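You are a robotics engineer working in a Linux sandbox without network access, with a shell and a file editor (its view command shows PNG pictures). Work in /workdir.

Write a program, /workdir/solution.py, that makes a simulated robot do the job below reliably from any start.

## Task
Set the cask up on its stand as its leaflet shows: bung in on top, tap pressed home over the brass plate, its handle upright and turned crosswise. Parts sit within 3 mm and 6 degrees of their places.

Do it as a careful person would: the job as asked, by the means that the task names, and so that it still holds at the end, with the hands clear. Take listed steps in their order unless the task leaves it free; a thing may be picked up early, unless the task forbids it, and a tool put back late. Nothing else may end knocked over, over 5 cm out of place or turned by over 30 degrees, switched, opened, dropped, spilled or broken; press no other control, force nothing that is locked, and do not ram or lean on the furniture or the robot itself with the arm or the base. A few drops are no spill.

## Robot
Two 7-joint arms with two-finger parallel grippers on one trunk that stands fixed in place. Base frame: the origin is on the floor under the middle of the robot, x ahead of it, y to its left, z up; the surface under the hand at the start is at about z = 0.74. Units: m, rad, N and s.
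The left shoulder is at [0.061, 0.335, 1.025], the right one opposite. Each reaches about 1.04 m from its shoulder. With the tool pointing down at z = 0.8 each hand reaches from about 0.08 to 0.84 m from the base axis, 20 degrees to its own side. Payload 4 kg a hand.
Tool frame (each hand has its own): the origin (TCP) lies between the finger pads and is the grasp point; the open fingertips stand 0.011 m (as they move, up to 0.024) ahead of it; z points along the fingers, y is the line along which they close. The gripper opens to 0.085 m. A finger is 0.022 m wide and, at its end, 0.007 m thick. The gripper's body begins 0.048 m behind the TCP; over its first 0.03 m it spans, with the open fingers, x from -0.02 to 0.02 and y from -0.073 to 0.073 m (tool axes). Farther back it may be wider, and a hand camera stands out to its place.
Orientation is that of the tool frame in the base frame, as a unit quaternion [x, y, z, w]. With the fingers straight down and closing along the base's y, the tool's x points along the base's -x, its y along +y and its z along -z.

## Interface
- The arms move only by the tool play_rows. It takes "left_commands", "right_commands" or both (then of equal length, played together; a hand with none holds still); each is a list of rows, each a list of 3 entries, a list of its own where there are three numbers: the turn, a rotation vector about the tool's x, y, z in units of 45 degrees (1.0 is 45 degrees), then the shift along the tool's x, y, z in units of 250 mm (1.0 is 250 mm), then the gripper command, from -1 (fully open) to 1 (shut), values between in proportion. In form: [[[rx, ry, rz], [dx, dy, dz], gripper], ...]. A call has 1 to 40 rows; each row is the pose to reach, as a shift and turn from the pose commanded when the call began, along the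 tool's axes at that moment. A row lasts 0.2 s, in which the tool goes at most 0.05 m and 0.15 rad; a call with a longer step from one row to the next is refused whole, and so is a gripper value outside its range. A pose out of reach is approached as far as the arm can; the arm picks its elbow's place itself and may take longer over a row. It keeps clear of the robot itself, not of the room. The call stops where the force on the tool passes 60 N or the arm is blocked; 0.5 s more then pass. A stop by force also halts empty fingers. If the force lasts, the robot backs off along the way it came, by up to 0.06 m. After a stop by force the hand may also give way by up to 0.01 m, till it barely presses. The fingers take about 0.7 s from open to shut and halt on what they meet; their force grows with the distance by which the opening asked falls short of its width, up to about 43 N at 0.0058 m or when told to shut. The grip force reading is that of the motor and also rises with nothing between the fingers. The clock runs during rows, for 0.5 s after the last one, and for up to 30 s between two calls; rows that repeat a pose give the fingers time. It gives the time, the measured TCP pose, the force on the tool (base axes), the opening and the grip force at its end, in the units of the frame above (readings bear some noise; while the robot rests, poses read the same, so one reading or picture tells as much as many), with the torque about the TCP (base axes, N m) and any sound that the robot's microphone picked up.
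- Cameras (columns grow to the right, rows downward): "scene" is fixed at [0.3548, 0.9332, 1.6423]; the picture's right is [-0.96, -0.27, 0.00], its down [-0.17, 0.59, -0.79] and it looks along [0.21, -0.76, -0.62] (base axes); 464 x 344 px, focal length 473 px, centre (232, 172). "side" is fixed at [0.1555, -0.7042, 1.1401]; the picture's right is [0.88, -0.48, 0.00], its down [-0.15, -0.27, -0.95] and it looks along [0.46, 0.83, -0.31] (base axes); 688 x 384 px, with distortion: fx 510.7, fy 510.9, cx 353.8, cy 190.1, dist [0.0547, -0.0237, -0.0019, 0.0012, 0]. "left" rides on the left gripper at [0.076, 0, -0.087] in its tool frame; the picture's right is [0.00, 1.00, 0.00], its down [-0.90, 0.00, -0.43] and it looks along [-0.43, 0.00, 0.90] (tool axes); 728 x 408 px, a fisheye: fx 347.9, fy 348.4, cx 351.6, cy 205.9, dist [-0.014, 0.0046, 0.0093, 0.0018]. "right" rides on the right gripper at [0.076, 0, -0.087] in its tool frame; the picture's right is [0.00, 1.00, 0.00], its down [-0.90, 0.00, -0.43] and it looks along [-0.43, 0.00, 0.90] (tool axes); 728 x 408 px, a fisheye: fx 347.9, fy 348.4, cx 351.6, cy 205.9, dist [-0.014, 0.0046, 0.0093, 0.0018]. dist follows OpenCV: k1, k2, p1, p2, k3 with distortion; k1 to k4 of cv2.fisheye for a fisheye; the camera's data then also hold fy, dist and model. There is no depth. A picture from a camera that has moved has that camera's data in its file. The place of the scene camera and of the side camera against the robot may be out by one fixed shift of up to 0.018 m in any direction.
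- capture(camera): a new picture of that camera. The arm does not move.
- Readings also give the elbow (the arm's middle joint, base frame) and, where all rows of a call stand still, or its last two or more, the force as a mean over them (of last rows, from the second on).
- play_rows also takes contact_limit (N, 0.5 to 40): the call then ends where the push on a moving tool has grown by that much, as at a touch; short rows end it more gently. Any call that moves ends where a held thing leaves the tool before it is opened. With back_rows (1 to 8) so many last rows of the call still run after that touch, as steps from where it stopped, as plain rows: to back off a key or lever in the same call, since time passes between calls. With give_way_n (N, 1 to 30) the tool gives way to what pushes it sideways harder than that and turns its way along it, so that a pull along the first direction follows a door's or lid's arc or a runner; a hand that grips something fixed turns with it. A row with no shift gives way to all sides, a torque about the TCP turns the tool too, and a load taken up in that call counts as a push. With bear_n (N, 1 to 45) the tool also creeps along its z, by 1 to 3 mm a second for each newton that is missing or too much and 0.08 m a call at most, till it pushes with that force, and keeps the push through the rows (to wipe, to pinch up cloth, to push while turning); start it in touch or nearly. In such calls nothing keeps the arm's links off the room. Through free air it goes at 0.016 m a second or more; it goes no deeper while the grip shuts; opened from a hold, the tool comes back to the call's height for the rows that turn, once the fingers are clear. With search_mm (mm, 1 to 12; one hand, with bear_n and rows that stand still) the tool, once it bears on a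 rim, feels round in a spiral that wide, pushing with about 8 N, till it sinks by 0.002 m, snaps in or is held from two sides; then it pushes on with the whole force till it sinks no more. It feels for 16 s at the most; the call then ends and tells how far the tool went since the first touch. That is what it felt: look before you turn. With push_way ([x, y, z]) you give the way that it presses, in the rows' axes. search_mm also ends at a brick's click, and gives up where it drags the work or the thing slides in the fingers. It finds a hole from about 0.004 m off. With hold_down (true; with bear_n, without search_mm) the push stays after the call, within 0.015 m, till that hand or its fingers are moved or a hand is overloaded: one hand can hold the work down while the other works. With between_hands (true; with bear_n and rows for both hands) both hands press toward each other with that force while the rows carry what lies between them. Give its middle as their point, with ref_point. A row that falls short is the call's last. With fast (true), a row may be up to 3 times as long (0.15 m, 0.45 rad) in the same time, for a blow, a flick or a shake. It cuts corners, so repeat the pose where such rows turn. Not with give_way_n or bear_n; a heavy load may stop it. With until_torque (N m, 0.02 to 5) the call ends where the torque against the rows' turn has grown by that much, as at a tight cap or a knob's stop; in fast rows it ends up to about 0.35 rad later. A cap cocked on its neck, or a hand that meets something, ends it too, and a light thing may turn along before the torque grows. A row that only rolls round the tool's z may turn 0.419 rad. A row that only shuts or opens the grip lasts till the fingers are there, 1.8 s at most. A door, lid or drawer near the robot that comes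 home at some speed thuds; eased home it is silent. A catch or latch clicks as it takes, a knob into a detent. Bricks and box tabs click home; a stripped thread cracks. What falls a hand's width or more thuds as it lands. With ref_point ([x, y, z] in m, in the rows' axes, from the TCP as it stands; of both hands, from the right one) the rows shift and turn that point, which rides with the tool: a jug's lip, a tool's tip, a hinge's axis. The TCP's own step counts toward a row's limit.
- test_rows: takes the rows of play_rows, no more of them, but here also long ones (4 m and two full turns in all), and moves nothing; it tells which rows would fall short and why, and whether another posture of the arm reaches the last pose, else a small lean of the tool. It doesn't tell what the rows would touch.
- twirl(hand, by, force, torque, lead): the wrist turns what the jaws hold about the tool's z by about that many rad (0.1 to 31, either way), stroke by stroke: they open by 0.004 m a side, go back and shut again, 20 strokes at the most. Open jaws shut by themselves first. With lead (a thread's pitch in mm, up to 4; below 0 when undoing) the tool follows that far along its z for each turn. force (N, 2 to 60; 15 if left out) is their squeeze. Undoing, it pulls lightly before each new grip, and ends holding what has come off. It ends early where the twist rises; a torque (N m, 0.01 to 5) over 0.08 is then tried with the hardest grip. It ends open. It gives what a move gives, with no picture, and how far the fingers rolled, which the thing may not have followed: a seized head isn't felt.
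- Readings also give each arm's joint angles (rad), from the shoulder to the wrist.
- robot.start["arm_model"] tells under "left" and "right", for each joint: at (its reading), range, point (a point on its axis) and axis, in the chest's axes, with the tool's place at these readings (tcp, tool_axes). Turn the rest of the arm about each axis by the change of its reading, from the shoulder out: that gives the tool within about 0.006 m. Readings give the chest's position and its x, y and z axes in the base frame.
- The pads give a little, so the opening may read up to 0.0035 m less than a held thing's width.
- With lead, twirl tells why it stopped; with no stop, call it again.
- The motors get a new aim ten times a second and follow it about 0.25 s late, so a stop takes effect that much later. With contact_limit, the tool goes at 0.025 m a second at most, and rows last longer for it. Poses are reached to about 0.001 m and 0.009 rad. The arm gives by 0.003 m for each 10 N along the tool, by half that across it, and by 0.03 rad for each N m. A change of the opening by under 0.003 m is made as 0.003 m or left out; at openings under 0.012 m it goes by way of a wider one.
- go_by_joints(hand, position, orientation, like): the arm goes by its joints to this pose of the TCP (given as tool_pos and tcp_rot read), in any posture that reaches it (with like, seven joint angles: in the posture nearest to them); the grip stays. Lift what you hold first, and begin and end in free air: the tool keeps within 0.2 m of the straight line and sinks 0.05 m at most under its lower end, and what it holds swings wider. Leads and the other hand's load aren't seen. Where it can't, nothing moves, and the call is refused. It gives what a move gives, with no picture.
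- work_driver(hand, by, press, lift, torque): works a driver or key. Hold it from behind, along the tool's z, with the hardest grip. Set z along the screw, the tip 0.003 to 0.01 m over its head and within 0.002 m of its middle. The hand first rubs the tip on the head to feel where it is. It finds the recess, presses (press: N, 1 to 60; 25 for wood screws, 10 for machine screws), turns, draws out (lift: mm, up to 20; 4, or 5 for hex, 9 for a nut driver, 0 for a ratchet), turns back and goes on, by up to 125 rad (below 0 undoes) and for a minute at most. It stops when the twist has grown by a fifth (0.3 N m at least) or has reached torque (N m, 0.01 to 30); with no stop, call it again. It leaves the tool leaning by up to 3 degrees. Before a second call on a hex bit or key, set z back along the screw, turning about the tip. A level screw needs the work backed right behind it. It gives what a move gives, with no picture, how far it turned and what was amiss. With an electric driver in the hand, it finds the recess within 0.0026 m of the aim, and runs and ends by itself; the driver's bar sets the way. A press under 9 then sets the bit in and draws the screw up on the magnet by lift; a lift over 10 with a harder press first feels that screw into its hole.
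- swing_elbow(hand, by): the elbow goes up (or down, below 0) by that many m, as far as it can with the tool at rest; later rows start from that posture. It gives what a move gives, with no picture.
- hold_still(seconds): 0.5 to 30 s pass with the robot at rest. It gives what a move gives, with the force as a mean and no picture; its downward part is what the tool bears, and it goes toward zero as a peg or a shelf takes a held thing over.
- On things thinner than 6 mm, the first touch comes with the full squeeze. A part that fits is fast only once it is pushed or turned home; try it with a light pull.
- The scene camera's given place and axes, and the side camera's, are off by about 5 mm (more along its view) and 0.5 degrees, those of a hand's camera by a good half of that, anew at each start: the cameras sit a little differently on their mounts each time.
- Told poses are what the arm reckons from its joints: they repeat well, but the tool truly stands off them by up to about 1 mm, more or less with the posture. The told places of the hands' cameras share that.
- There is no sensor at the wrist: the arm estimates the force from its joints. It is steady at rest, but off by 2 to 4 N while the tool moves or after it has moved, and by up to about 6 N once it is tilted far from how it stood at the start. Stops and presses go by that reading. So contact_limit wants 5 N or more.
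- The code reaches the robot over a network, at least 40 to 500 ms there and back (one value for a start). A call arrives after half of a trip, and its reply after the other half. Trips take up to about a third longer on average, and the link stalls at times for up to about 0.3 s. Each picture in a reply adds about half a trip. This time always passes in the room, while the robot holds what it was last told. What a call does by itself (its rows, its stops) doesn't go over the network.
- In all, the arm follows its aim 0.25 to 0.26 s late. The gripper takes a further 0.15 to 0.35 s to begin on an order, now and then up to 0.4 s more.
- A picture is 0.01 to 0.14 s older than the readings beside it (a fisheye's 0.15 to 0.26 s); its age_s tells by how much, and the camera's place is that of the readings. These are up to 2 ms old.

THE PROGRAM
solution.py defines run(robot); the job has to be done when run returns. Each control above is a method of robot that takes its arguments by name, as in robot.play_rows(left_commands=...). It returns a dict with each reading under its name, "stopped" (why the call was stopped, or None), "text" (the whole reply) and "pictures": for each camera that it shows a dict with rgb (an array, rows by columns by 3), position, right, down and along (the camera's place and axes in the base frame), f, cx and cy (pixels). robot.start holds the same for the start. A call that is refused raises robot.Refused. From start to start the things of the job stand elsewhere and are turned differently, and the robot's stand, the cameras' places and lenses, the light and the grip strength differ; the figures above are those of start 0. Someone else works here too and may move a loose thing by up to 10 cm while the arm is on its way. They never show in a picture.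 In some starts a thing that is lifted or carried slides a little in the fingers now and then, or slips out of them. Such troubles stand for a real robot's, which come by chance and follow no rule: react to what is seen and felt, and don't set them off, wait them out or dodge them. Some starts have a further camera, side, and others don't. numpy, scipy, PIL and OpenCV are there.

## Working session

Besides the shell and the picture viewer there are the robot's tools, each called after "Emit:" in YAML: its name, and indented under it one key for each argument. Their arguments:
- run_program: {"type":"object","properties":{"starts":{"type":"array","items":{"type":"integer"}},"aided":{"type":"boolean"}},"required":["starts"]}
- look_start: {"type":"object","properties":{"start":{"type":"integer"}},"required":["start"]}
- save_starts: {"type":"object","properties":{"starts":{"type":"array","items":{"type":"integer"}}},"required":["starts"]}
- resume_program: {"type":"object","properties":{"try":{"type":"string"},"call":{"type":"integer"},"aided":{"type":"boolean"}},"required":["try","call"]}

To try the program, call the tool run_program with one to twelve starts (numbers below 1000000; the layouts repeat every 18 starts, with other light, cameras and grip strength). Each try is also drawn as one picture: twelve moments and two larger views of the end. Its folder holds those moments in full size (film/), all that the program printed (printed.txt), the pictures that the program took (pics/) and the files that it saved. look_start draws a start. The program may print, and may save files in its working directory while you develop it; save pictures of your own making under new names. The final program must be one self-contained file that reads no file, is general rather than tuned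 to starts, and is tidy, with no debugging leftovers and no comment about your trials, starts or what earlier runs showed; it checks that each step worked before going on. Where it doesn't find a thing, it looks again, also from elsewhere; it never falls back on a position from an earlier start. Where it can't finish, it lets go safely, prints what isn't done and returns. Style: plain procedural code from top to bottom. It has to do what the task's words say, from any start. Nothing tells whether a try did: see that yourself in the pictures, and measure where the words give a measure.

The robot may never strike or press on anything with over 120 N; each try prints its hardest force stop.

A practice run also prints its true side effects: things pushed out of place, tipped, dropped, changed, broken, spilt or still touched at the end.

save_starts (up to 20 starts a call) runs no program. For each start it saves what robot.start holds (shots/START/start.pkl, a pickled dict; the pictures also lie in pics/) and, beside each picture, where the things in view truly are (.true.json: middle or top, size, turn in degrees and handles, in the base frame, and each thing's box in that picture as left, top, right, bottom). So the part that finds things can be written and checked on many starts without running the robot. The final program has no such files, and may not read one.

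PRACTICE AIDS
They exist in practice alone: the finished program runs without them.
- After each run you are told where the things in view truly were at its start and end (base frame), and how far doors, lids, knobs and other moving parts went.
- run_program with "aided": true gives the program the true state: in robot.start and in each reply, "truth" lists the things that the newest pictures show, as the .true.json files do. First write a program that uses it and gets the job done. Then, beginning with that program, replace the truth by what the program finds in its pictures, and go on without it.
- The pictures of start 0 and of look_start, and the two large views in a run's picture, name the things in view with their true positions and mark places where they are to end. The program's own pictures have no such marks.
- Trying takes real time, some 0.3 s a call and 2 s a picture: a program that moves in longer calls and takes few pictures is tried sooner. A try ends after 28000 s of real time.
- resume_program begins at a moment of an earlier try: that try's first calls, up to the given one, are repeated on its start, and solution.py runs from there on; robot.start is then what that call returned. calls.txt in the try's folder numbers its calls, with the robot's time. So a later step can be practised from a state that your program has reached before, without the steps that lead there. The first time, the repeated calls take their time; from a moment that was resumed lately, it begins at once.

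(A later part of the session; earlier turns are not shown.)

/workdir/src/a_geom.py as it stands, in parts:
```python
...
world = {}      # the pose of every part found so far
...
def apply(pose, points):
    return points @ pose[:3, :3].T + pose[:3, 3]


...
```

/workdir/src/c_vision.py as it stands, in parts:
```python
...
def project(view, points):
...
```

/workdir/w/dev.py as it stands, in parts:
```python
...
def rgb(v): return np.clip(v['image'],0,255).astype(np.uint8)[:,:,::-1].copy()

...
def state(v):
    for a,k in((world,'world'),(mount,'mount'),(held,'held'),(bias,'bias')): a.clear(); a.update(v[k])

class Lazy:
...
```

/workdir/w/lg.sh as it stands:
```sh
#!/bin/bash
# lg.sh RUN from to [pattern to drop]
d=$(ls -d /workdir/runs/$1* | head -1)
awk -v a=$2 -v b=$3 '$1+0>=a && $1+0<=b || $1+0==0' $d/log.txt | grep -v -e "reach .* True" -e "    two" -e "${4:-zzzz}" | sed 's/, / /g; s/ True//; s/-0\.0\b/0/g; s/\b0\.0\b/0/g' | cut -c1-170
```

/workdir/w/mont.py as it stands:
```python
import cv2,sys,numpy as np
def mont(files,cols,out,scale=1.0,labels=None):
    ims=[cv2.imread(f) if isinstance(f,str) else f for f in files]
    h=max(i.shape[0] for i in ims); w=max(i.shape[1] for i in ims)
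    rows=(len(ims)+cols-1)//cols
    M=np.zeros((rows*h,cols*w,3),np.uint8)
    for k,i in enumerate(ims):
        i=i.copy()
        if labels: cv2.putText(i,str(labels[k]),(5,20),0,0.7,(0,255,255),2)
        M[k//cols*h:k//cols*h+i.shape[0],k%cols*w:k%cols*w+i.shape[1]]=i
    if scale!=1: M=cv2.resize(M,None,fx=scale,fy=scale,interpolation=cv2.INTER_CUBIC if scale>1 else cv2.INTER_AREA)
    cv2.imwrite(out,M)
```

Emit:
resume_program:
  try: "019_start7"
  call: 471
  aided: true

```text
start 7: the program crashed; ended at 637 s after 65 calls; force stops 1, the hardest at 61 N; side effects: cask bung is still touched; picture: runs/020_start7/film.png
truly, at the start (base frame, m): cask cradle middle [0.539, -0.15, 0.781], turned -90.0 degrees; cask cradle middle [0.614, -0.15, 0.781], turned -90.0 degrees; small oak cask middle [0.509, 0.27, 0.803], turned -90.0 degrees; tap handle middle [0.554, -0.23, 0.775], turned 157.0 degrees; wooden bung middle [0.345, -0.153, 0.765], turned 37.0 degrees; wooden cask tap middle [0.42, -0.11, 0.761], turned -90.0 degrees; cask plinth middle [0.509, 0.05, 0.759], turned -90.0 degrees; cask work board middle [0.509, 0.05, 0.756], turned -90.0 degrees; cask leaflet middle [0.842, -0.033, 0.873], turned -81.0 degrees
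truly, at the end (base frame, m): cask cradle middle [0.501, 0.05, 0.786], turned -90.0 degrees; cask cradle middle [0.581, 0.049, 0.786], turned -90.0 degrees; small oak cask middle [0.545, 0.05, 0.848], turned -91.0 degrees; tap handle middle [0.457, 0.051, 0.852], turned -84.0 degrees; wooden bung middle [0.545, 0.052, 0.901], turned 41.0 degrees; wooden cask tap middle [0.467, 0.051, 0.848], turned -91.0 degrees; cask plinth middle [0.511, 0.05, 0.759], turned -90.0 degrees; cask work board middle [0.509, 0.05, 0.756], turned -90.0 degrees; cask leaflet middle [0.842, -0.033, 0.873], turned -81.0 degrees
Traceback (most recent call last):
  File "solution.py", line 1654, in run
    for i in range(4): advance('left',-Z,0.004,0.04)
                       ~~~~~~~^^^^^^^^^^^^^^^^^^^^^^
  File "solution.py", line 1598, in g
    o=f(*a,**k)
  File "solution.py", line 1144, in advance
    raise Trouble('the %s arm was stopped: %s' % (hand, now['stopped']))
<run_path>.Trouble: the left arm was stopped: stopped in row 2 (left hand): the force on the tool passed its limit at 61 N (the readings are from after the stop); the commanded pose is now the measured one
```

```bash
cd /workdir && w/lg.sh 020 0 700 "advance right"; python3 - <<'E'
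exec(open('/workdir/w/dev.py').read())
V=Lazy('020'); v=V[0]; state(v); L=world['leaflet']
g=np.stack(np.meshgrid(np.linspace(0.22,-0.22,1100),np.linspace(1.03,-0.03,780)),-1)
P=apply(L,np.stack([g[...,1]*0.1345,g[...,0],g[...,1]*0.265],-1)); q=project(v,P).astype(np.float32)
cv2.imwrite('w/m1.png',cv2.remap(rgb(v),q[...,0],q[...,1],cv2.INTER_CUBIC))
E
```

```text
538 rest cask [539 52 848] -90 90 | handle [452 51 852] -84 1 | bung [539 53 902] 41 1 F [0.4 0.4 -0.8]
549 rest cask [539 52 848] -90 90 | handle [452 51 852] -84 1 | bung [539 53 902] 41 1 F [0.5 0.4 -0.9]
559 rest cask [539 52 848] -90 90 | handle [452 51 852] -84 1 | bung [539 53 902] 41 1 F [0.4 0.4 -0.7]
570 rest cask [539 52 848] -90 90 | handle [452 51 852] -84 1 | bung [539 53 902] 41 1 F [0.4 0.1 -0.9]
581 rest cask [539 52 848] -90 90 | handle [452 51 852] -84 1 | bung [539 53 902] 41 1 F [0.6 0.2 -0.8]
591 rest cask [539 52 848] -90 90 | handle [452 51 852] -84 1 | bung [539 53 902] 41 1 F [0.5 0.3 -0.8]
614   advance left gone 11.2 of 40.0 lag [-2.0 1.6 -23.5] F [-1.2 3.2 41.3] moved [1.8 -1.8 -11.2]
614 held down cask [541 51 848] -90 90 | handle [453 51 852] -84 0 | bung [540 52 901] 41 1 F [-3.5 2.2 -12.2]
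619 press cask [542 50 847] -90 90 | handle [455 50 852] -84 0 | bung [542 51 901] 41 1 F [0.3 0.3 -0.3]
620 press cask [542 50 847] -90 90 | handle [455 50 852] -84 0 | bung [542 51 901] 41 1 F [-0.7 -0.4 -1.1]
621 press cask [542 50 847] -90 90 | handle [455 50 852] -84 1 | bung [542 51 901] 41 1 F [0.1 -0.7 2.7]
622 press cask [543 50 847] -90 90 | handle [455 50 852] -84 1 | bung [542 51 901] 41 1 F [-0.3 -1.1 5.7]
623 press cask [543 50 847] -90 90 | handle [455 51 851] -84 1 | bung [542 51 901] 41 2 F [0.1 -1.9 11.9]
624 press cask [543 50 847] -90 90 | handle [456 51 851] -84 1 | bung [542 51 901] 41 2 F [-1.5 -1.9 16.6]
625 press cask [543 50 847] -91 90 | handle [456 51 851] -85 1 | bung [542 51 901] 40 2 F [-2.2 -3.5 22.0]
626 press cask [543 50 847] -91 90 | handle [456 51 851] -85 1 | bung [543 51 901] 40 2 F [-1.7 -3.6 26.9]
627 press cask [543 50 847] -91 90 | handle [456 51 851] -85 1 | bung [543 51 901] 40 2 F [-2.1 -4.3 29.7]
628 press cask [544 50 847] -91 90 | handle [456 51 851] -85 1 | bung [543 52 901] 40 2 F [-3.1 -5.5 34.7]
629 press cask [544 50 847] -91 90 | handle [456 52 851] -85 1 | bung [543 52 901] 40 2 F [-4.0 -6.7 39.8]
630 press cask [544 50 847] -91 90 | handle [457 52 851] -85 2 | bung [543 52 901] 40 2 F [-4.9 -7.0 44.1]
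633 off cask [544 50 847] -91 90 | handle [457 51 852] -84 1 | bung [544 52 901] 41 2 F [0.8 -0.1 -1.5]
634   advance left gone 0.1 of 4.0 lag [-4.4 1.3 -26.5] F [-3.1 6.9 44.6] moved [0 -0.1 -0.1]
635   advance left gone 0.1 of 4.0 lag [-4.5 1.5 -30.4] F [-4.5 8.2 51.5] moved [0.1 -0.2 -0.1]
636   advance left gone 0.2 of 4.0 lag [-4.7 1.7 -34.2] F [-6.2 9.9 58.6] moved [0.2 -0.2 -0.2]
636     !! 65 ['stopped in row 2 (left hand): the force on the tool passed its limit at 61 N (the readings are from after the stop); the commanded pose is now the mea'] s
```

View /workdir/w/m1.png

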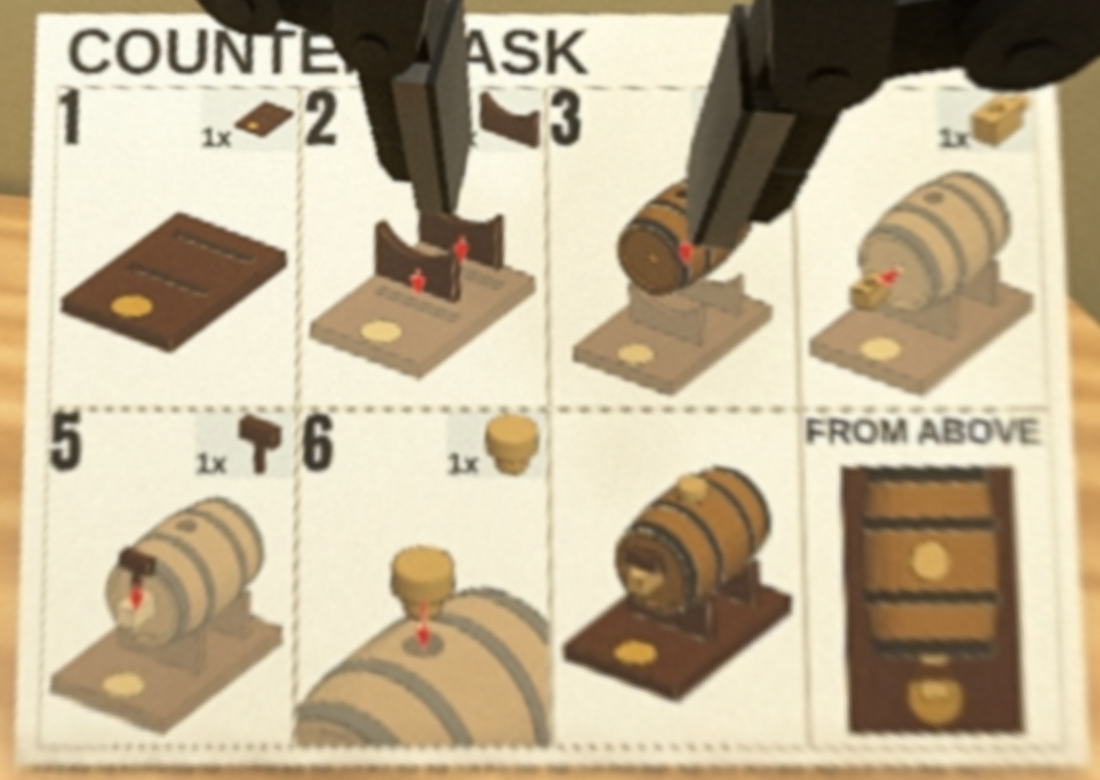

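```bash
cd /workdir; wc -l src/*; cat src/a_*.py src/b_*.py
```

```text
   97 src/a_geom.py
  224 src/b_shapes.py
  153 src/c_vision.py
  192 src/d_search.py
  124 src/e_motion.py
   83 src/f_room.py
  102 src/g_find.py
  229 src/h_grasp.py
  180 src/i_fit.py
  111 src/j_cask.py
   63 src/k_main.py
 1558 total
"""Sets the counter cask up as its leaflet shows: cradles, cask, tap, handle, bung.

Every part is found in the hand cameras' pictures by fitting its outline. Poses are 4 x 4
matrices in the base frame; a part's own frame has its origin in the middle of its box and
its axes as they lie in the finished assembly (x from the tap toward the far head, z up).
"""
from functools import cache
import heapq
from itertools import product

import cv2
import numpy as np
from scipy.linalg import block_diag
from scipy.spatial.transform import Rotation

X, Y, Z = np.eye(3)
TABLE = 0.74
WIDE = 0.085
SIDE = {'right': -1, 'left': 1}

robot = None    # the robot's interface
now = {}        # its latest readings
aim = {}        # the pose last asked of each hand
asked = {}      # the opening last asked of each gripper
bias = {}       # the shift that makes each arm's readings agree with the right arm's
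mount = {}      # the correction of each hand camera's told place
world = {}      # the pose of every part found so far
held = {}       # hand -> (part, the part's pose in the tool frame, its width between the pads)
done = set()    # the parts that were seen to be in place
doubted = set()  # the parts that have to be looked for again
setbacks = []   # the step at which each trouble came
chance = np.random.default_rng(0)


# ---------------------------------------------------------------- poses

def vec(*values):
    return np.array(values, float)


def unit(v):
    return v / (np.linalg.norm(v, axis=-1, keepdims=True) + 1e-12)


def shift(*offset):
    pose = np.eye(4)
    pose[:3, 3] = np.ravel(offset)
    return pose


def turn(axis, degrees):
    pose = np.eye(4)
    pose[:3, :3] = Rotation.from_rotvec(np.radians(degrees) * axis).as_matrix()
    return pose


def inverse(pose):
    return np.linalg.inv(pose)


def apply(pose, points):
    return points @ pose[:3, :3].T + pose[:3, 3]


def placed(pose, position):
    """The same orientation at another position."""
    pose = pose.copy()
    pose[:3, 3] = position
    return pose


def nudged(pose, twist):
    """The pose shifted by twist[:3] and turned about its origin by twist[3:] (base axes)."""
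    pose = pose.copy()
    pose[:3, :3] = Rotation.from_rotvec(twist[3:]).as_matrix() @ pose[:3, :3]
    pose[:3, 3] += twist[:3]
    return pose


def difference(a, b):
    """The twist that takes pose a to pose b."""
    return np.r_[b[:3, 3] - a[:3, 3], Rotation.from_matrix(b[:3, :3] @ a[:3, :3].T).as_rotvec()]


def apart(a, b):
    """How far two poses are apart, in m and degrees."""
    twist = difference(a, b)
    return np.linalg.norm(twist[:3]), np.degrees(np.linalg.norm(twist[3:]))


def heading(pose):
    return np.degrees(np.arctan2(pose[1, 0], pose[0, 0]))


DOWN = turn(Y, 180)


# ---------------------------------------------------------------- the parts' shapes

SLOTS = (0.07, -0.01)
# the leaflet's steps: each part, what it goes into and its place there
STEPS = {
    'first cradle': ('plinth', shift(SLOTS[0], 0, 0.027)),
    'second cradle': ('plinth', shift(SLOTS[1], 0, 0.027)),
    'cask': ('plinth', shift(0.03, 0, 0.089)),
    'tap': ('cask', shift(-0.0785, 0, 0)),
    'handle': ('tap', shift(-0.0092, 0, 0.004)),
    'bung': ('cask', shift(0, 0, 0.056)),
}
# which way a part goes in, and how far
ENTRY = {'cradle': (-Z, 0.013), 'tap': (X, 0.019), 'handle': (-Z, 0.032), 'bung': (-Z, 0.013)}
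# the turns that leave a part looking the same
TWINS = {'cradle': [np.eye(4), turn(Z, 180)], 'cask': [np.eye(4)], 'tap': [np.eye(4), turn(X, 180)],
         'handle': [np.eye(4), turn(Z, 180)], 'bung': [turn(Z, a) for a in range(0, 360, 45)]}
ARC_RADIUS, ARC_MIDDLE = 0.054, 0.0617
# the holders and rails that are fixed on the board: middle and half sizes
FIXTURES = ([((-0.085, -0.23, 0.016), (0.013, 0.013, 0.011)), ((-0.085, -0.3, 0.01), (0.018, 0.018, 0.005))]
            + [((x, -0.2, 0.009), (0.0035, 0.025, 0.004)) for x in (0.0197, 0.0403, 0.0947, 0.1153)]
            + [((0, y, 0.008), (0.045, 0.004, 0.003)) for y in (0.19, 0.25)])


def belly(x):
    """The cask's radius along its axis."""
    return 0.055 - 0.0088 * (x / 0.075) ** 2


def straight(a, b, face1, face2, step, rounding=0.0):
    """Samples of an edge as rows: point, tangent, the two faces' normals, rounding."""
    count = max(2, int(np.linalg.norm(b - a) / step))
    points = a + np.outer((np.arange(count) + 0.7) / (count + 0.4), b - a)
    return np.c_[points, np.tile(np.r_[unit(b - a), face1, face2, rounding], (count, 1))]


def circle(middle, axis, radius, step, face1, face2=None, rounding=0.0):
    """Samples of a round edge. A face is given as (outward, along the axis)."""
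    count = max(16, int(2 * np.pi * radius / step))
    angle = np.arange(count)[:, None] * 2 * np.pi / count
    out = np.cos(angle) * Y + np.sin(angle) * np.cross(axis, Y)
    faces = [unit(f[0] * out + f[1] * axis) for f in (face1, face2 or face1)]
    return np.c_[middle + radius * out, np.cross(axis, out), faces[0], faces[1], np.full(count, rounding)]


def box(middle, half, step, rounding=0.0):
    half, edges = vec(*half) - rounding, []
    for along, first, second in ((X, Y, Z), (Y, Z, X), (Z, X, Y)):
        for a in (first, -first):
            for b in (second, -second):
                corner = middle + (a + b) * half
                edges.append(straight(corner - along * half, corner + along * half, a, b, step, rounding))
    return edges


def plinth_edges():
    edges = box(vec(0, 0, 0), (0.105, 0.07, 0.009), 0.008)
    edges.append(circle(vec(-0.076, 0, 0.0096), Z, 0.022, 0.004, (0, 1)))
    for x in SLOTS:
        corners = [vec(x + a * 0.0064, b * 0.0504, 0.009) for a, b in ((-1, -1), (1, -1), (1, 1), (-1, 1))]
        edges += [straight(corners[i - 1], corners[i], Z, Z, 0.004) for i in range(4)]
    return edges


def cradle_edges():
    horn = np.arccos((ARC_MIDDLE - 0.031) / ARC_RADIUS)
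    arc = [(ARC_RADIUS * np.sin(a), ARC_MIDDLE - ARC_RADIUS * np.cos(a)) for a in np.linspace(horn, -horn, 13)]
    profile = [vec(0, y, z) for y, z in [(-0.05, -0.031), (0.05, -0.031), (0.05, 0.031)] + arc + [(-0.05, 0.031)]]
    faces = [unit(np.cross(profile[i] - profile[i - 1], X)) for i in range(len(profile))]
    edges = []
    for i, corner in enumerate(profile):
        edges += [straight(profile[i - 1] + 0.006 * s, corner + 0.006 * s, faces[i], s, 0.004) for s in (X, -X)]
        following = faces[(i + 1) % len(faces)]
        if faces[i] @ following < 0.9:
            edges.append(straight(corner - 0.006 * X, corner + 0.006 * X, faces[i], following, 0.003))
    return edges


def cask_edges():
    edges = []
    for s in (1, -1):
        for x in (0.024, 0.034, 0.062, 0.074):
            edges.append(circle(s * x * X, X, belly(x), 0.006, (1, s * 3.1 * x)))
        edges.append(circle(s * 0.0745 * X, X, 0.0455, 0.006, (1, s * 0.2), (0, s), 0.0005))
        edges.append(circle(s * 0.075 * X, X, 0.0398, 0.008, (0, s)))
    hole = circle(vec(0, 0, 0), Z, 0.0103, 0.0012, (0, 1))
    hole[:, 2] = np.sqrt(belly(hole[:, 0]) ** 2 - hole[:, 1] ** 2) - 0.0002
    return edges + [hole, circle(-0.0684 * X, X, 0.007, 0.0012, (0, -1))]


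def tap_edges():
    return box(vec(-0.0095, 0, 0), (0.0195, 0.011, 0.011), 0.003) + [
        circle(vec(-0.0092, 0, s * 0.011), Z, 0.0052, 0.0015, (0, s)) for s in (1, -1)] + [
        circle(0.027 * X, X, 0.0051, 0.003, (1, 0), (0, 1), 0.0015)]


def handle_edges():
    return box(vec(0, 0, 0.0162), (0.0063, 0.0177, 0.0087), 0.002, 0.002) + [
        circle(-0.0222 * Z, Z, 0.0027, 0.002, (1, 0), (0, -1), 0.002)]


def bung_edges():
    return [circle(0.0128 * Z, Z, 0.014, 0.002, (1, 0), (0, 1), 0.002),
            circle(-0.0002 * Z, Z, 0.014, 0.002, (1, 0), (0, -1), 0.002),
            circle(-0.012 * Z, Z, 0.008, 0.002, (1, 0), (0, -1), 0.002)]


def board_edges():
    return [e for e in box(vec(0, 0, 0), (0.1643, 0.3843, 0.005), 0.015) if e[:, 2].min() > 0]


def leaflet_edges():
    corners = [vec(x, y, z) for x, y, z in ((0, -0.21, 0), (0, 0.21, 0), (0.1345, 0.21, 0.265), (0.1345, -0.21, 0.265))]
    return [straight(corners[i - 1], corners[i], Z, Z, 0.012) for i in range(4)]


def round_side(axis, stations, radius):
    """The side of a turned piece: its axis, stations along it, and the radius and slope at each."""
    radius = np.broadcast_to(radius, stations.shape)
    return axis, stations, radius, np.gradient(radius, stations)


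STAVES = np.linspace(-0.072, 0.072, 25)
SHAPES = {
    'board': (board_edges(), []),
    'leaflet': (leaflet_edges(), []),
    'plinth': (plinth_edges(), []),
    'cradle': (cradle_edges(), []),
    'cask': (cask_edges(), [round_side(X, STAVES, belly(STAVES))]),
    'tap': (tap_edges(), [round_side(X, np.linspace(0.012, 0.026, 6), 0.0066)]),
    'handle': (handle_edges(), [round_side(Z, np.linspace(-0.021, 0.005, 14), 0.0047)]),
    'bung': (bung_edges(), [round_side(Z, np.linspace(0.001, 0.012, 6), 0.016),
                            round_side(Z, np.linspace(-0.011, -0.004, 4), 0.01)]),
}
EDGES = {name: np.vstack(shape[0]) for name, shape in SHAPES.items()}
SIZE = {name: np.linalg.norm(edges[:, :3], axis=1).max() for name, edges in EDGES.items()}


def kind(name):
    return name.split()[-1]


def box_distance(points, middle, half):
    q = np.abs(points - middle) - half
    return np.linalg.norm(np.maximum(q, 0), axis=-1) + np.minimum(q.max(-1), 0)


def rod_distance(points, axis, start, end, radius):
    along = points @ axis
    across = np.linalg.norm(points - along[..., None] * axis, axis=-1)
    return box_distance(np.stack([along, across], -1), ((start + end) / 2, 0), ((end - start) / 2, radius))


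def distance(name, points):
    """The signed distance from points in a part's own frame to its surface."""
    name = kind(name)
    if name == 'board':
        solids = FIXTURES + [((0, 0, 0), (0.1643, 0.3843, 0.005))]
        return np.min([box_distance(points, *solid) for solid in solids], 0)
    if name == 'leaflet':
        return np.maximum(box_distance(points, (0.1, 0, 0.13), (0.1, 0.21, 0.135)), points @ vec(-0.892, 0, 0.453))
    if name == 'plinth':
        return box_distance(points, 0, (0.105, 0.07, 0.009))
    if name == 'cradle':
        hollow = ARC_RADIUS - np.hypot(points[..., 1], points[..., 2] - ARC_MIDDLE)
        return np.maximum(box_distance(points, 0, (0.006, 0.05, 0.031)), hollow)
    if name == 'cask':
        length, across = np.abs(points[..., 0]), np.hypot(points[..., 1], points[..., 2])
        solid = np.maximum(length - 0.075, across - belly(np.minimum(length, 0.075)))
        return np.maximum(solid, np.minimum(length - 0.0684, 0.0398 - across))
    if name == 'tap':
        return np.minimum(box_distance(points, (-0.0095, 0, 0), (0.0195, 0.011, 0.011)),
                          rod_distance(points, X, 0, 0.027, 0.0051) - 0.0015)
    if name == 'handle':
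        return np.minimum(box_distance(points, (0, 0, 0.0162), (0.0043, 0.0157, 0.0067)) - 0.002,
                          rod_distance(points, Z, -0.0222, 0.01, 0.0027) - 0.002)
    return np.minimum(rod_distance(points, Z, -0.0002, 0.0128, 0.014) - 0.002,
                      rod_distance(points, Z, -0.012, 0, 0.008) - 0.002)


def outline(name, eye):
    """The edges of a part that show from eye (in its own frame): points and tangents."""
    edges = EDGES[kind(name)]
    sight = unit(eye - edges[:, :3])
    first, second = (sight * edges[:, 6:9]).sum(1), (sight * edges[:, 9:12]).sum(1)
    rounded = edges[:, 12] > 0
    shows = np.where(rounded, first * second < 0, np.maximum(first, second) > 0.12)
    edges, sight = edges[shows], sight[shows]
    out = unit(np.cross(edges[:, 3:6], sight))
    out *= np.sign((out * (edges[:, 6:9] + edges[:, 9:12])).sum(1, keepdims=True))
    points, tangents = [edges[:, :3] + edges[:, 12:] * out], [edges[:, 3:6]]
    for axis, stations, radius, slope in SHAPES[kind(name)][1]:
        radial = eye - (eye @ axis) * axis
        cosine = (radius + slope * (eye @ axis - stations)) / (np.linalg.norm(radial) + 1e-9)
        grazes = np.abs(cosine) < 0.95
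        for side in (1, -1):
            out = (np.outer(cosine[grazes], unit(radial))
                   + np.outer(side * np.sqrt(1 - cosine[grazes] ** 2), np.cross(axis, unit(radial))))
            points.append(np.outer(stations[grazes], axis) + radius[grazes, None] * out)
            tangents.append(unit(np.cross(out - np.outer(slope[grazes], axis), eye - points[-1])))
    points, tangents = np.vstack(points), np.vstack(tangents)
    rays = points[:, None] + unit(eye - points)[:, None] * np.geomspace(0.001, 0.08, 14)[:, None]
    free = distance(name, rays).min(1) > -0.0003
    return points[free], tangents[free]


def finger_reach(opening):
    """How far the fingertips stand ahead of the TCP."""
    return np.sqrt(0.0565 ** 2 - (opening / 2 - 0.005) ** 2) - 0.0315


def hand_boxes(opening):
    """Boxes (middle, half sizes) round a gripper, its wrist and its camera, in the tool frame."""
    tip, inner = finger_reach(opening), opening / 2
    boxes = [((0, 0, -0.064), (0.02, max(0.064, inner + 0.031), 0.016)),
             ((0, 0, -0.15), (0.047, 0.047, 0.072)),
             ((0.083, 0, -0.101), (0.024, 0.022, 0.024)),
             ((0.06, 0, -0.17), (0.035, 0.046, 0.025))]
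    for s in (1, -1):
        boxes += [((0, s * (inner + 0.004), tip - 0.019), (0.011, 0.004, 0.019)),
                  ((0, s * (inner + 0.011), tip - 0.026), (0.008, 0.004, 0.014)),
                  ((0, s * (inner + 0.011), tip - 0.054), (0.019, 0.012, 0.016)),
                  ((0, s * (inner + 0.028), tip - 0.06), (0.014, 0.008, 0.012))]
    return boxes
```

```bash
cd /workdir; cat src/c_*.py src/d_*.py
```

```text
# ---------------------------------------------------------------- pictures

def make_view(hand, picture, hands):
    """A hand camera's picture with all that is needed to measure in it (hands: told pose and opening)."""
    told = np.eye(4)
    u, _, v = np.linalg.svd(np.stack([picture['right'], picture['down'], picture['along']], 1))
    told[:3, :3], told[:3, 3] = u @ v, picture['position']
    image = cv2.GaussianBlur(np.asarray(picture['rgb'], np.float32), (0, 0), 0.6)
    return {'hand': hand, 'told': told, 'hands': hands, 'image': image,
            'carried': {name: world[name] for name, _, _ in held.values()},
            'focal': vec(picture['f'], picture['fy']), 'centre': vec(picture['cx'], picture['cy']),
            'dist': vec(*picture['dist'])}


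def camera(view):
    return shift(bias[view['hand']]) @ view['told'] @ mount[view['hand']]


def project(view, points):
    local = apply(inverse(camera(view)), points)
    across = np.hypot(local[..., 0], local[..., 1]) + 1e-12
    angle = np.arctan2(across, local[..., 2])
    square, k = np.minimum(angle, 1.3) ** 2, view['dist']
    angle = angle * (1 + square * (k[0] + square * (k[1] + square * (k[2] + square * k[3]))))
    return local[..., :2] * (angle / across)[..., None] * view['focal'] + view['centre']


def in_frame(view, pixels):
    rows, columns = view['image'].shape[:2]
    return ((pixels > 3).all(-1) & (pixels < (columns - 4, rows - 4)).all(-1)
            & (np.linalg.norm((pixels - view['centre']) / view['focal'], axis=-1) < 1.02))


def behind_hand(view, hand, points):
    """Which points that hand hides."""
    pose, opening = view['hands'][hand]
    to_tool = inverse(shift(bias[hand]) @ pose)
    start = apply(to_tool, camera(view)[:3, 3])
    ways = apply(to_tool, points) - start + 1e-9
    boxes = np.delete(hand_boxes(opening), [1, 2, 3] if hand == view['hand'] else [], 0)
    reach = np.sort([(boxes[:, 0] + side * (boxes[:, 1] + 0.0005) - start) / ways[:, None] for side in (1, -1)], 0)
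    enter, leave = reach[0].max(2), reach[1].min(2)
    return ((enter < leave) & (enter > 0) & (enter < 0.995)).any(1)


def in_sight(view, points, name=None):
    """Which points are in the picture, hidden neither by a hand nor by another part."""
    eye = camera(view)[:3, 3]
    free = in_frame(view, project(view, points))
    for hand, (pose, _) in view['hands'].items():
        if np.linalg.norm(pose[:3, 3] - eye) < 0.35:
            free &= ~behind_hand(view, hand, points)
    ways = unit(eye - points)
    for other, pose in {**world, **view['carried']}.items():
        along = np.maximum(0, ((pose[:3, 3] - points) * ways).sum(1))
        near = free & (np.linalg.norm(points + along[:, None] * ways - pose[:3, 3], axis=1) < SIZE[kind(other)] + 0.003)
        if other != name and near.any():
            steps = np.geomspace(0.002, 0.05, 10)
            if SIZE[kind(other)] < 0.1:
                steps = np.maximum(0.002, along[near, None] + np.linspace(-1, 1, 21) * SIZE[kind(other)])
            rays = points[near, None] + ways[near, None] * steps[..., None]
            free[near] = (distance(other, apply(inverse(pose), rays)) > np.minimum(0.001, 0.1 * steps - 0.0008)).all(1)
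    return free


def visible_outline(view, name, pose):
    points, tangents = outline(name, apply(inverse(pose), camera(view)[:3, 3]))
    points, tangents = apply(pose, points), tangents @ pose[:3, :3].T
    free = in_sight(view, points, name)
    return points[free], tangents[free]


def normals_at(view, points, tangents):
    pixels = project(view, points)
    along = unit(project(view, points + 0.0002 * tangents) - pixels)
    return pixels, along[:, ::-1] * (1, -1)


def match_edges(view, points, tangents, span):
    """For each point the offset (px, along its normal) of the best edge within span, and its strength."""
    pixels, normals = normals_at(view, points, tangents)
    offsets = np.arange(-span - 1.5, span + 1.6, 0.5)
    profile = 0
    for aside in (-1.5, 0, 1.5):
        line = (pixels + aside * normals[:, ::-1] * (1, -1))[:, None] + normals[:, None] * offsets[:, None]
        line = line.astype(np.float32)
        profile += cv2.remap(view['image'], line[..., 0], line[..., 1], cv2.INTER_CUBIC,
                             borderMode=cv2.BORDER_REPLICATE) / 3
    slope = np.linalg.norm(profile[:, 2:] - profile[:, :-2], axis=2)
    contrast = slope / (profile[:, 1:-1].mean(2) + 40)
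    middle = slope[:, 1:-1]
    peaks = (middle >= slope[:, :-2]) & (middle > slope[:, 2:])
    offsets = offsets[2:-2]
    merit = peaks * np.minimum(contrast[:, 1:-1], 0.25) * np.exp(-0.7 * (offsets / span) ** 2)
    best, row = merit.argmax(1), np.arange(len(points))
    before, at, after = slope[row, best], slope[row, best + 1], slope[row, best + 2]
    fine = np.clip(0.25 * (before - after) / np.minimum(before - 2 * at + after, -1e-6), -0.25, 0.25)
    strength = np.clip((contrast[row, best + 1] - 0.025) / 0.06, 0, 1) * peaks[row, best]
    return pixels, normals, offsets[best] + fine, strength


def fit(views, freedom, spans=(7, 5, 3, 2, 2), calibrate=None):
    """Moves parts in world till their outlines lie on the pictures' edges.

    freedom gives for each part a matrix whose columns are the twists by which it may be off.
    With calibrate, that hand's camera mount is corrected too. Returns for each part the share
    of its visible outline that lies on an edge.
    """
    names = list(freedom)
    sigma = block_diag(*freedom.values(), loose(4, 4, 0.4, 0.4))
    moved, support = np.zeros(len(sigma)), {}
    if calibrate:
        moved[-6:] = np.linalg.solve(sigma[-6:, -6:], difference(np.eye(4), mount[calibrate]))
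    for span in spans:
        rows, misses, weights = [], [], []
        hits = {name: [] for name in names}
        for view in views:
            eye = camera(view)
            for index, name in enumerate(names):
                points, tangents = visible_outline(view, name, world[name])
                if len(points) < 4:
                    continue
                pixels, normals, offset, strength = match_edges(view, points, tangents, span)
                pull = np.stack([((project(view, points + 1e-5 * a) - pixels) * normals).sum(1) / 1e-5
                                 for a in (X, Y, Z)], 1)
                row = np.zeros((len(points), len(sigma)))
                row[:, 6 * index:6 * index + 6] = np.c_[pull, np.cross(points - world[name][:3, 3], pull)]
                if view['hand'] == calibrate:
                    row[:, -6:] = -np.c_[pull @ eye[:3, :3], np.cross(points - eye[:3, 3], pull) @ eye[:3, :3]]
                rows.append(row @ sigma)
                misses.append(offset)
                weights.append(strength)
                hits[name].append(strength * (np.abs(offset) < 1.5))
        support = {n: np.concatenate(h).sum() / max(20, sum(map(len, h))) if h else 0.0 for n, h in hits.items()}
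        if not rows:
            break
        rows, misses, weights = np.vstack(rows), np.concatenate(misses), np.concatenate(weights)
        step = np.zeros(len(sigma))
        for scale in (span, span / 2, span / 3, span / 4):
            weighted = rows.T * weights / (1 + ((misses - rows @ step) / scale) ** 2) ** 2
            step = np.linalg.solve(weighted @ rows + np.eye(len(sigma)), weighted @ misses - moved)
        moved += step
        step = sigma @ step
        for index, name in enumerate(names):
            world[name] = nudged(world[name], step[6 * index:6 * index + 6])
        if calibrate:
            mount[calibrate] = nudged(mount[calibrate], step[-6:])
    return support


def loose(level, height, tilt, yaw):
    """How far a part may be off: across and up (mm), tilted and turned (degrees)."""
    return np.diag(np.r_[vec(level, level, height) / 1000, np.radians([tilt, tilt, yaw])])


# ---------------------------------------------------------------- searching

UPRIGHT, ON_BACK, ON_SIDE, UPENDED = np.eye(4), turn(Y, -90), turn(X, 90), turn(X, 180)
# the ways in which a part can lie: orientation, the height of its origin, the span of distinct yaws
RESTS = {
    'board': [(UPRIGHT, 0.005, 20)],
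    'leaflet': [(UPRIGHT, 0.0, 50)],
    'plinth': [(UPRIGHT, 0.019, 90)],
    'cask': [(UPRIGHT, 0.0534, 180)],
    'cradle': [(UPRIGHT, 0.031, 180), (ON_SIDE, 0.05, 360), (ON_BACK, 0.006, 360), (UPENDED, 0.031, 180)],
    'tap': [(UPRIGHT, 0.011, 360), (ON_SIDE, 0.011, 360), (ON_BACK, 0.029, 180)],
    'handle': [(UPRIGHT, 0.025, 180), (ON_BACK, 0.006, 360), (ON_SIDE, 0.018, 360), (UPENDED, 0.025, 180)],
    'bung': [(UPRIGHT, 0.015, 1), (ON_BACK, 0.016, 360), (UPENDED, 0.015, 1)],
}


def ground(points):
    """The height of the table, board or plinth under points."""
    height = np.full(points.shape[:-1], TABLE)
    for name, half in (('board', (0.165, 0.385, 0.005)), ('plinth', (0.105, 0.07, 0.009))):
        if name in world:
            local = apply(inverse(world[name]), points)
            height[(np.abs(local[..., :2]) < half[:2]).all(-1)] += 2 * half[2]
    return height


def prepare(view):
    """Adds to a view what searching needs: edge strength and direction, busy spots, the board's green."""
    if 'green' in view:
        return
    image = cv2.GaussianBlur(view['image'], (0, 0), 0.6)
    dx, dy = (cv2.Sobel(image, -1, *order) / 8 for order in ((1, 0), (0, 1)))
    xx, yy, xy = (dx * dx).sum(2), (dy * dy).sum(2), (dx * dy).sum(2)
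    strength = np.clip((np.sqrt(xx + yy) / (image.mean(2) + 40) - 0.012) / 0.04, 0, 1)
    angle = np.arctan2(2 * xy, xx - yy) / 2
    total, cosine, sine = (cv2.blur(strength * part, (61, 61)) for part in (1, np.cos(2 * angle), np.sin(2 * angle)))
    colours = view['image'][::6, ::6].reshape(-1, 3) + 10
    colours = colours[(colours[:, 1] > min(70, colours[:, 1].mean())) & (colours[:, 1] < 262)]
    warmth = colours[:, 0] / colours[:, 1]
    view.update(strength=strength, angle=angle, busy=total - np.hypot(cosine, sine) > 0.03,
                green=np.median(colours[warmth <= np.percentile(warmth, 15)], 0))


def edge_maps(view, spread):
    """For eight directions, how near each pixel is to an edge that faces that way."""
    if ('edges', spread) not in view:
        disc = cv2.getStructuringElement(cv2.MORPH_ELLIPSE, (2 * spread - 1,) * 2)
        maps = [view['strength'] * np.cos(view['angle'] - k * np.pi / 8) ** 10 for k in range(8)]
        maps = np.stack([cv2.blur(cv2.dilate(one, disc), (3, 3)) for one in maps])
        view['edges', spread] = (100 * (maps - 0.4 * np.roll(maps, 4, 0))).astype(np.int8)
    return view['edges', spread]


def might_be(view, name, points):
    """Whether the picture shows that part's kind of wood at points, judged against the green board."""
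    prepare(view)
    column, row = np.clip(project(view, points).round().astype(int), 0, np.array(view['busy'].shape[::-1]) - 1).T
    red, green, _ = np.log((view['image'][row, column] + 10) / view['green']).T
    if kind(name) in ('board', 'leaflet'):
        return np.ones(len(points), bool)
    dark = (red - green > 0.12) & (green < 0.2)
    wood = dark if kind(name) in ('plinth', 'cradle', 'handle') else (red - green > 0.06) | (green > 0.2)
    return wood & (view['busy'][row, column] | (SIZE[kind(name)] > 0.07))


def score_places(view, name, orientation, places, step):
    """How well the part's outline meets the picture's edges at each of some neighbouring places."""
    middle, eye = places.mean(0), camera(view)[:3, 3]
    pose = placed(orientation, middle)
    points, tangents = outline(name, apply(inverse(pose), eye))
    every = 1 + len(points) // 70
    points, tangents = apply(pose, points[::every]), tangents[::every] @ pose[:3, :3].T
    total = len(points)
    if SIZE[kind(name)] > 0.1:
        free = in_sight(view, points, name)
        points, tangents = points[free], tangents[free]
    if len(points) < 10:
        return 0
    pixels, normals = normals_at(view, points, tangents)
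    slopes = np.stack([project(view, points + 0.01 * a) - project(view, points - 0.01 * a) for a in (X, Y, Z)])
    pixels = (pixels + np.tensordot((places - middle) / 0.02, slopes, 1)).round().astype(int)
    spread = int(np.clip(0.55 * step * view['focal'][0] / np.linalg.norm(eye - middle) + 1, 2, 6))
    maps = edge_maps(view, spread)
    facing = np.round(np.arctan2(normals[:, 1], normals[:, 0]) * 8 / np.pi).astype(int) % 8
    inside = (pixels >= 0).all(-1) & (pixels < maps.shape[:0:-1]).all(-1)
    pixels *= inside[..., None]
    return (maps[facing, pixels[..., 1], pixels[..., 0]] * inside).sum(1, dtype=float) / (100 * max(len(points), total / 2))


def candidates(views, name, rest, low, high):
    """The most promising poses of a part lying in one way within a rectangle, best first."""
    orientation, height, span = rest
    step = float(np.clip(SIZE[kind(name)] / 11, 0.003, 0.008))
    grid = np.stack(np.meshgrid(np.arange(low[0], high[0], step), np.arange(low[1], high[1], step), [0.0]), -1)
    places = grid.reshape(-1, 3)
    small = SIZE[kind(name)] < 0.1
    places[:, 2] = height + (ground(places) if small else TABLE)
    wood = np.array([might_be(view, name, places) for view in views])
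    framed = np.array([in_frame(view, project(view, places)) for view in views])
    keep = (wood & framed).sum(0) > 0.4 * framed.sum(0)
    places, wood, seen = places[keep], wood[:, keep], framed[:, keep]
    if small and len(places):
        seen = np.array([in_sight(view, places, name) for view in views])
    keep = (wood & seen).sum(0) > 0.7 * seen.sum(0)
    places, seen = places[keep], seen[:, keep]
    count = int(np.ceil(np.radians(span) * SIZE[kind(name)] / (2 * step)))
    turns = [turn(Z, span * ((k + 0.5) / count - 0.5)) @ orientation for k in range(count)]
    scores = np.zeros((count, len(places)))
    tiles = np.unique(places[:, :2] // (16 * step), axis=0, return_inverse=True)[1].ravel()
    for tile in np.unique(tiles):
        here = np.flatnonzero(tiles == tile)
        away = vec(*[np.linalg.norm(camera(view)[:3, 3] - places[here[0]]) for view in views])
        best = np.argsort(-seen[:, here].mean(1) / away)[:4]
        for view, visible in zip([views[i] for i in best], seen[best][:, here]):
            if visible.any():
                for k in range(count):
                    scores[k, here] += visible * score_places(view, name, turns[k], places[here], step)
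        scores[:, here] /= seen[best][:, here].sum(0) + 0.3
    found = []
    while len(found) < 5 and scores.size and scores.max() > 0.15:
        k, best = np.unravel_index(scores.argmax(), scores.shape)
        found.append((scores[k, best], placed(turns[k], places[best])))
        alike = np.abs(np.arange(count) - k) <= count // 8 + 1
        scores[np.ix_(alike, np.linalg.norm(places - places[best], axis=1) < 0.012)] = 0
    return found


def overlap(name):
    """How deep a part, as it stands in world, reaches into another."""
    points = apply(world[name], EDGES[kind(name)][:, :3])
    return -min([distance(other, apply(inverse(pose), points)).min()
                 for other, pose in world.items() if other != name] + [0])


def search(views, name, low, high, enough=0.75):
    """Looks for a part within a rectangle of the table. Sets its pose and returns the fit's support, or 0."""
    before = world.pop(name, None)
    best, best_pose = 0.5, None
    for rest in RESTS[kind(name)]:
        found = candidates(views, name, rest, low, high)
        for score, world[name] in found:
            if score > 0.7 * found[0][0]:
                support = fit(views, {name: loose(5, 0.3, 0.3, 8)}, (6, 4, 3, 2))[name]
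                if support < enough:
                    support = fit(views, {name: loose(4, 3, 8, 8)}, (4, 3, 2))[name] - 0.03
                if support > best and overlap(name) < 0.004:
                    best, best_pose = support, world[name]
        world.pop(name, None)
        if best > enough:
            break
    if best_pose is not None or before is not None:
        world[name] = before if best_pose is None else best_pose
    return best if best_pose is not None else 0


def find_roll(views):
    """Rolls the cask's pose till its bung hole lies on the dark spot. Returns whether that shows."""
    spots = vec(*[(x, 0, 0.055) for x in (0, 0.005, -0.005, 0.016, -0.016)], (0, 0.006, 0.0547), (0, -0.006, 0.0547))
    shades = {}
    for angle in range(-180, 180, 3):
        pose = world['cask'] @ turn(X, angle)
        points, seen = apply(pose, spots), []
        for view in views:
            facing = unit(camera(view)[:3, 3] - points[0]) @ pose[:3, 2] > 0.3
            if facing and in_sight(view, points, 'cask').all():
                column, row = project(view, points).round().astype(int).T
                red = view['image'][row, column, 0]
                seen.append(red[[0, 1, 2, 5, 6]].mean() / (red[3:5].min() + 1))
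        if seen:
            shades[angle] = np.mean(seen)
    dark = [a for a in shades if shades[a] < min(0.65, min(shades.values()) + 0.08)]
    if dark:
        world['cask'] = world['cask'] @ turn(X, min(dark, key=lambda a: abs(a - np.median(dark))))
    return bool(dark)


def refit(views, name, freedom, enough=0.55):
    """Corrects a part's pose from pictures. Returns False, changing nothing, if it is not there."""
    before, results = world[name], []
    for spans in ((5, 3, 2, 2), (14, 10, 6, 4, 2, 2)):
        world[name] = before
        support = fit(views, {name: freedom}, spans)[name]
        if name == 'cask' and support > 0.4 and find_roll(views):
            support = fit(views, {name: freedom}, (4, 3, 2, 2))[name]
        results.append((support - 0.02 * len(results), world[name]))
        if support > 0.85:
            break
    support, pose = max(results, key=lambda result: result[0])
    world[name] = pose if support > enough else before
    return support > enough
```

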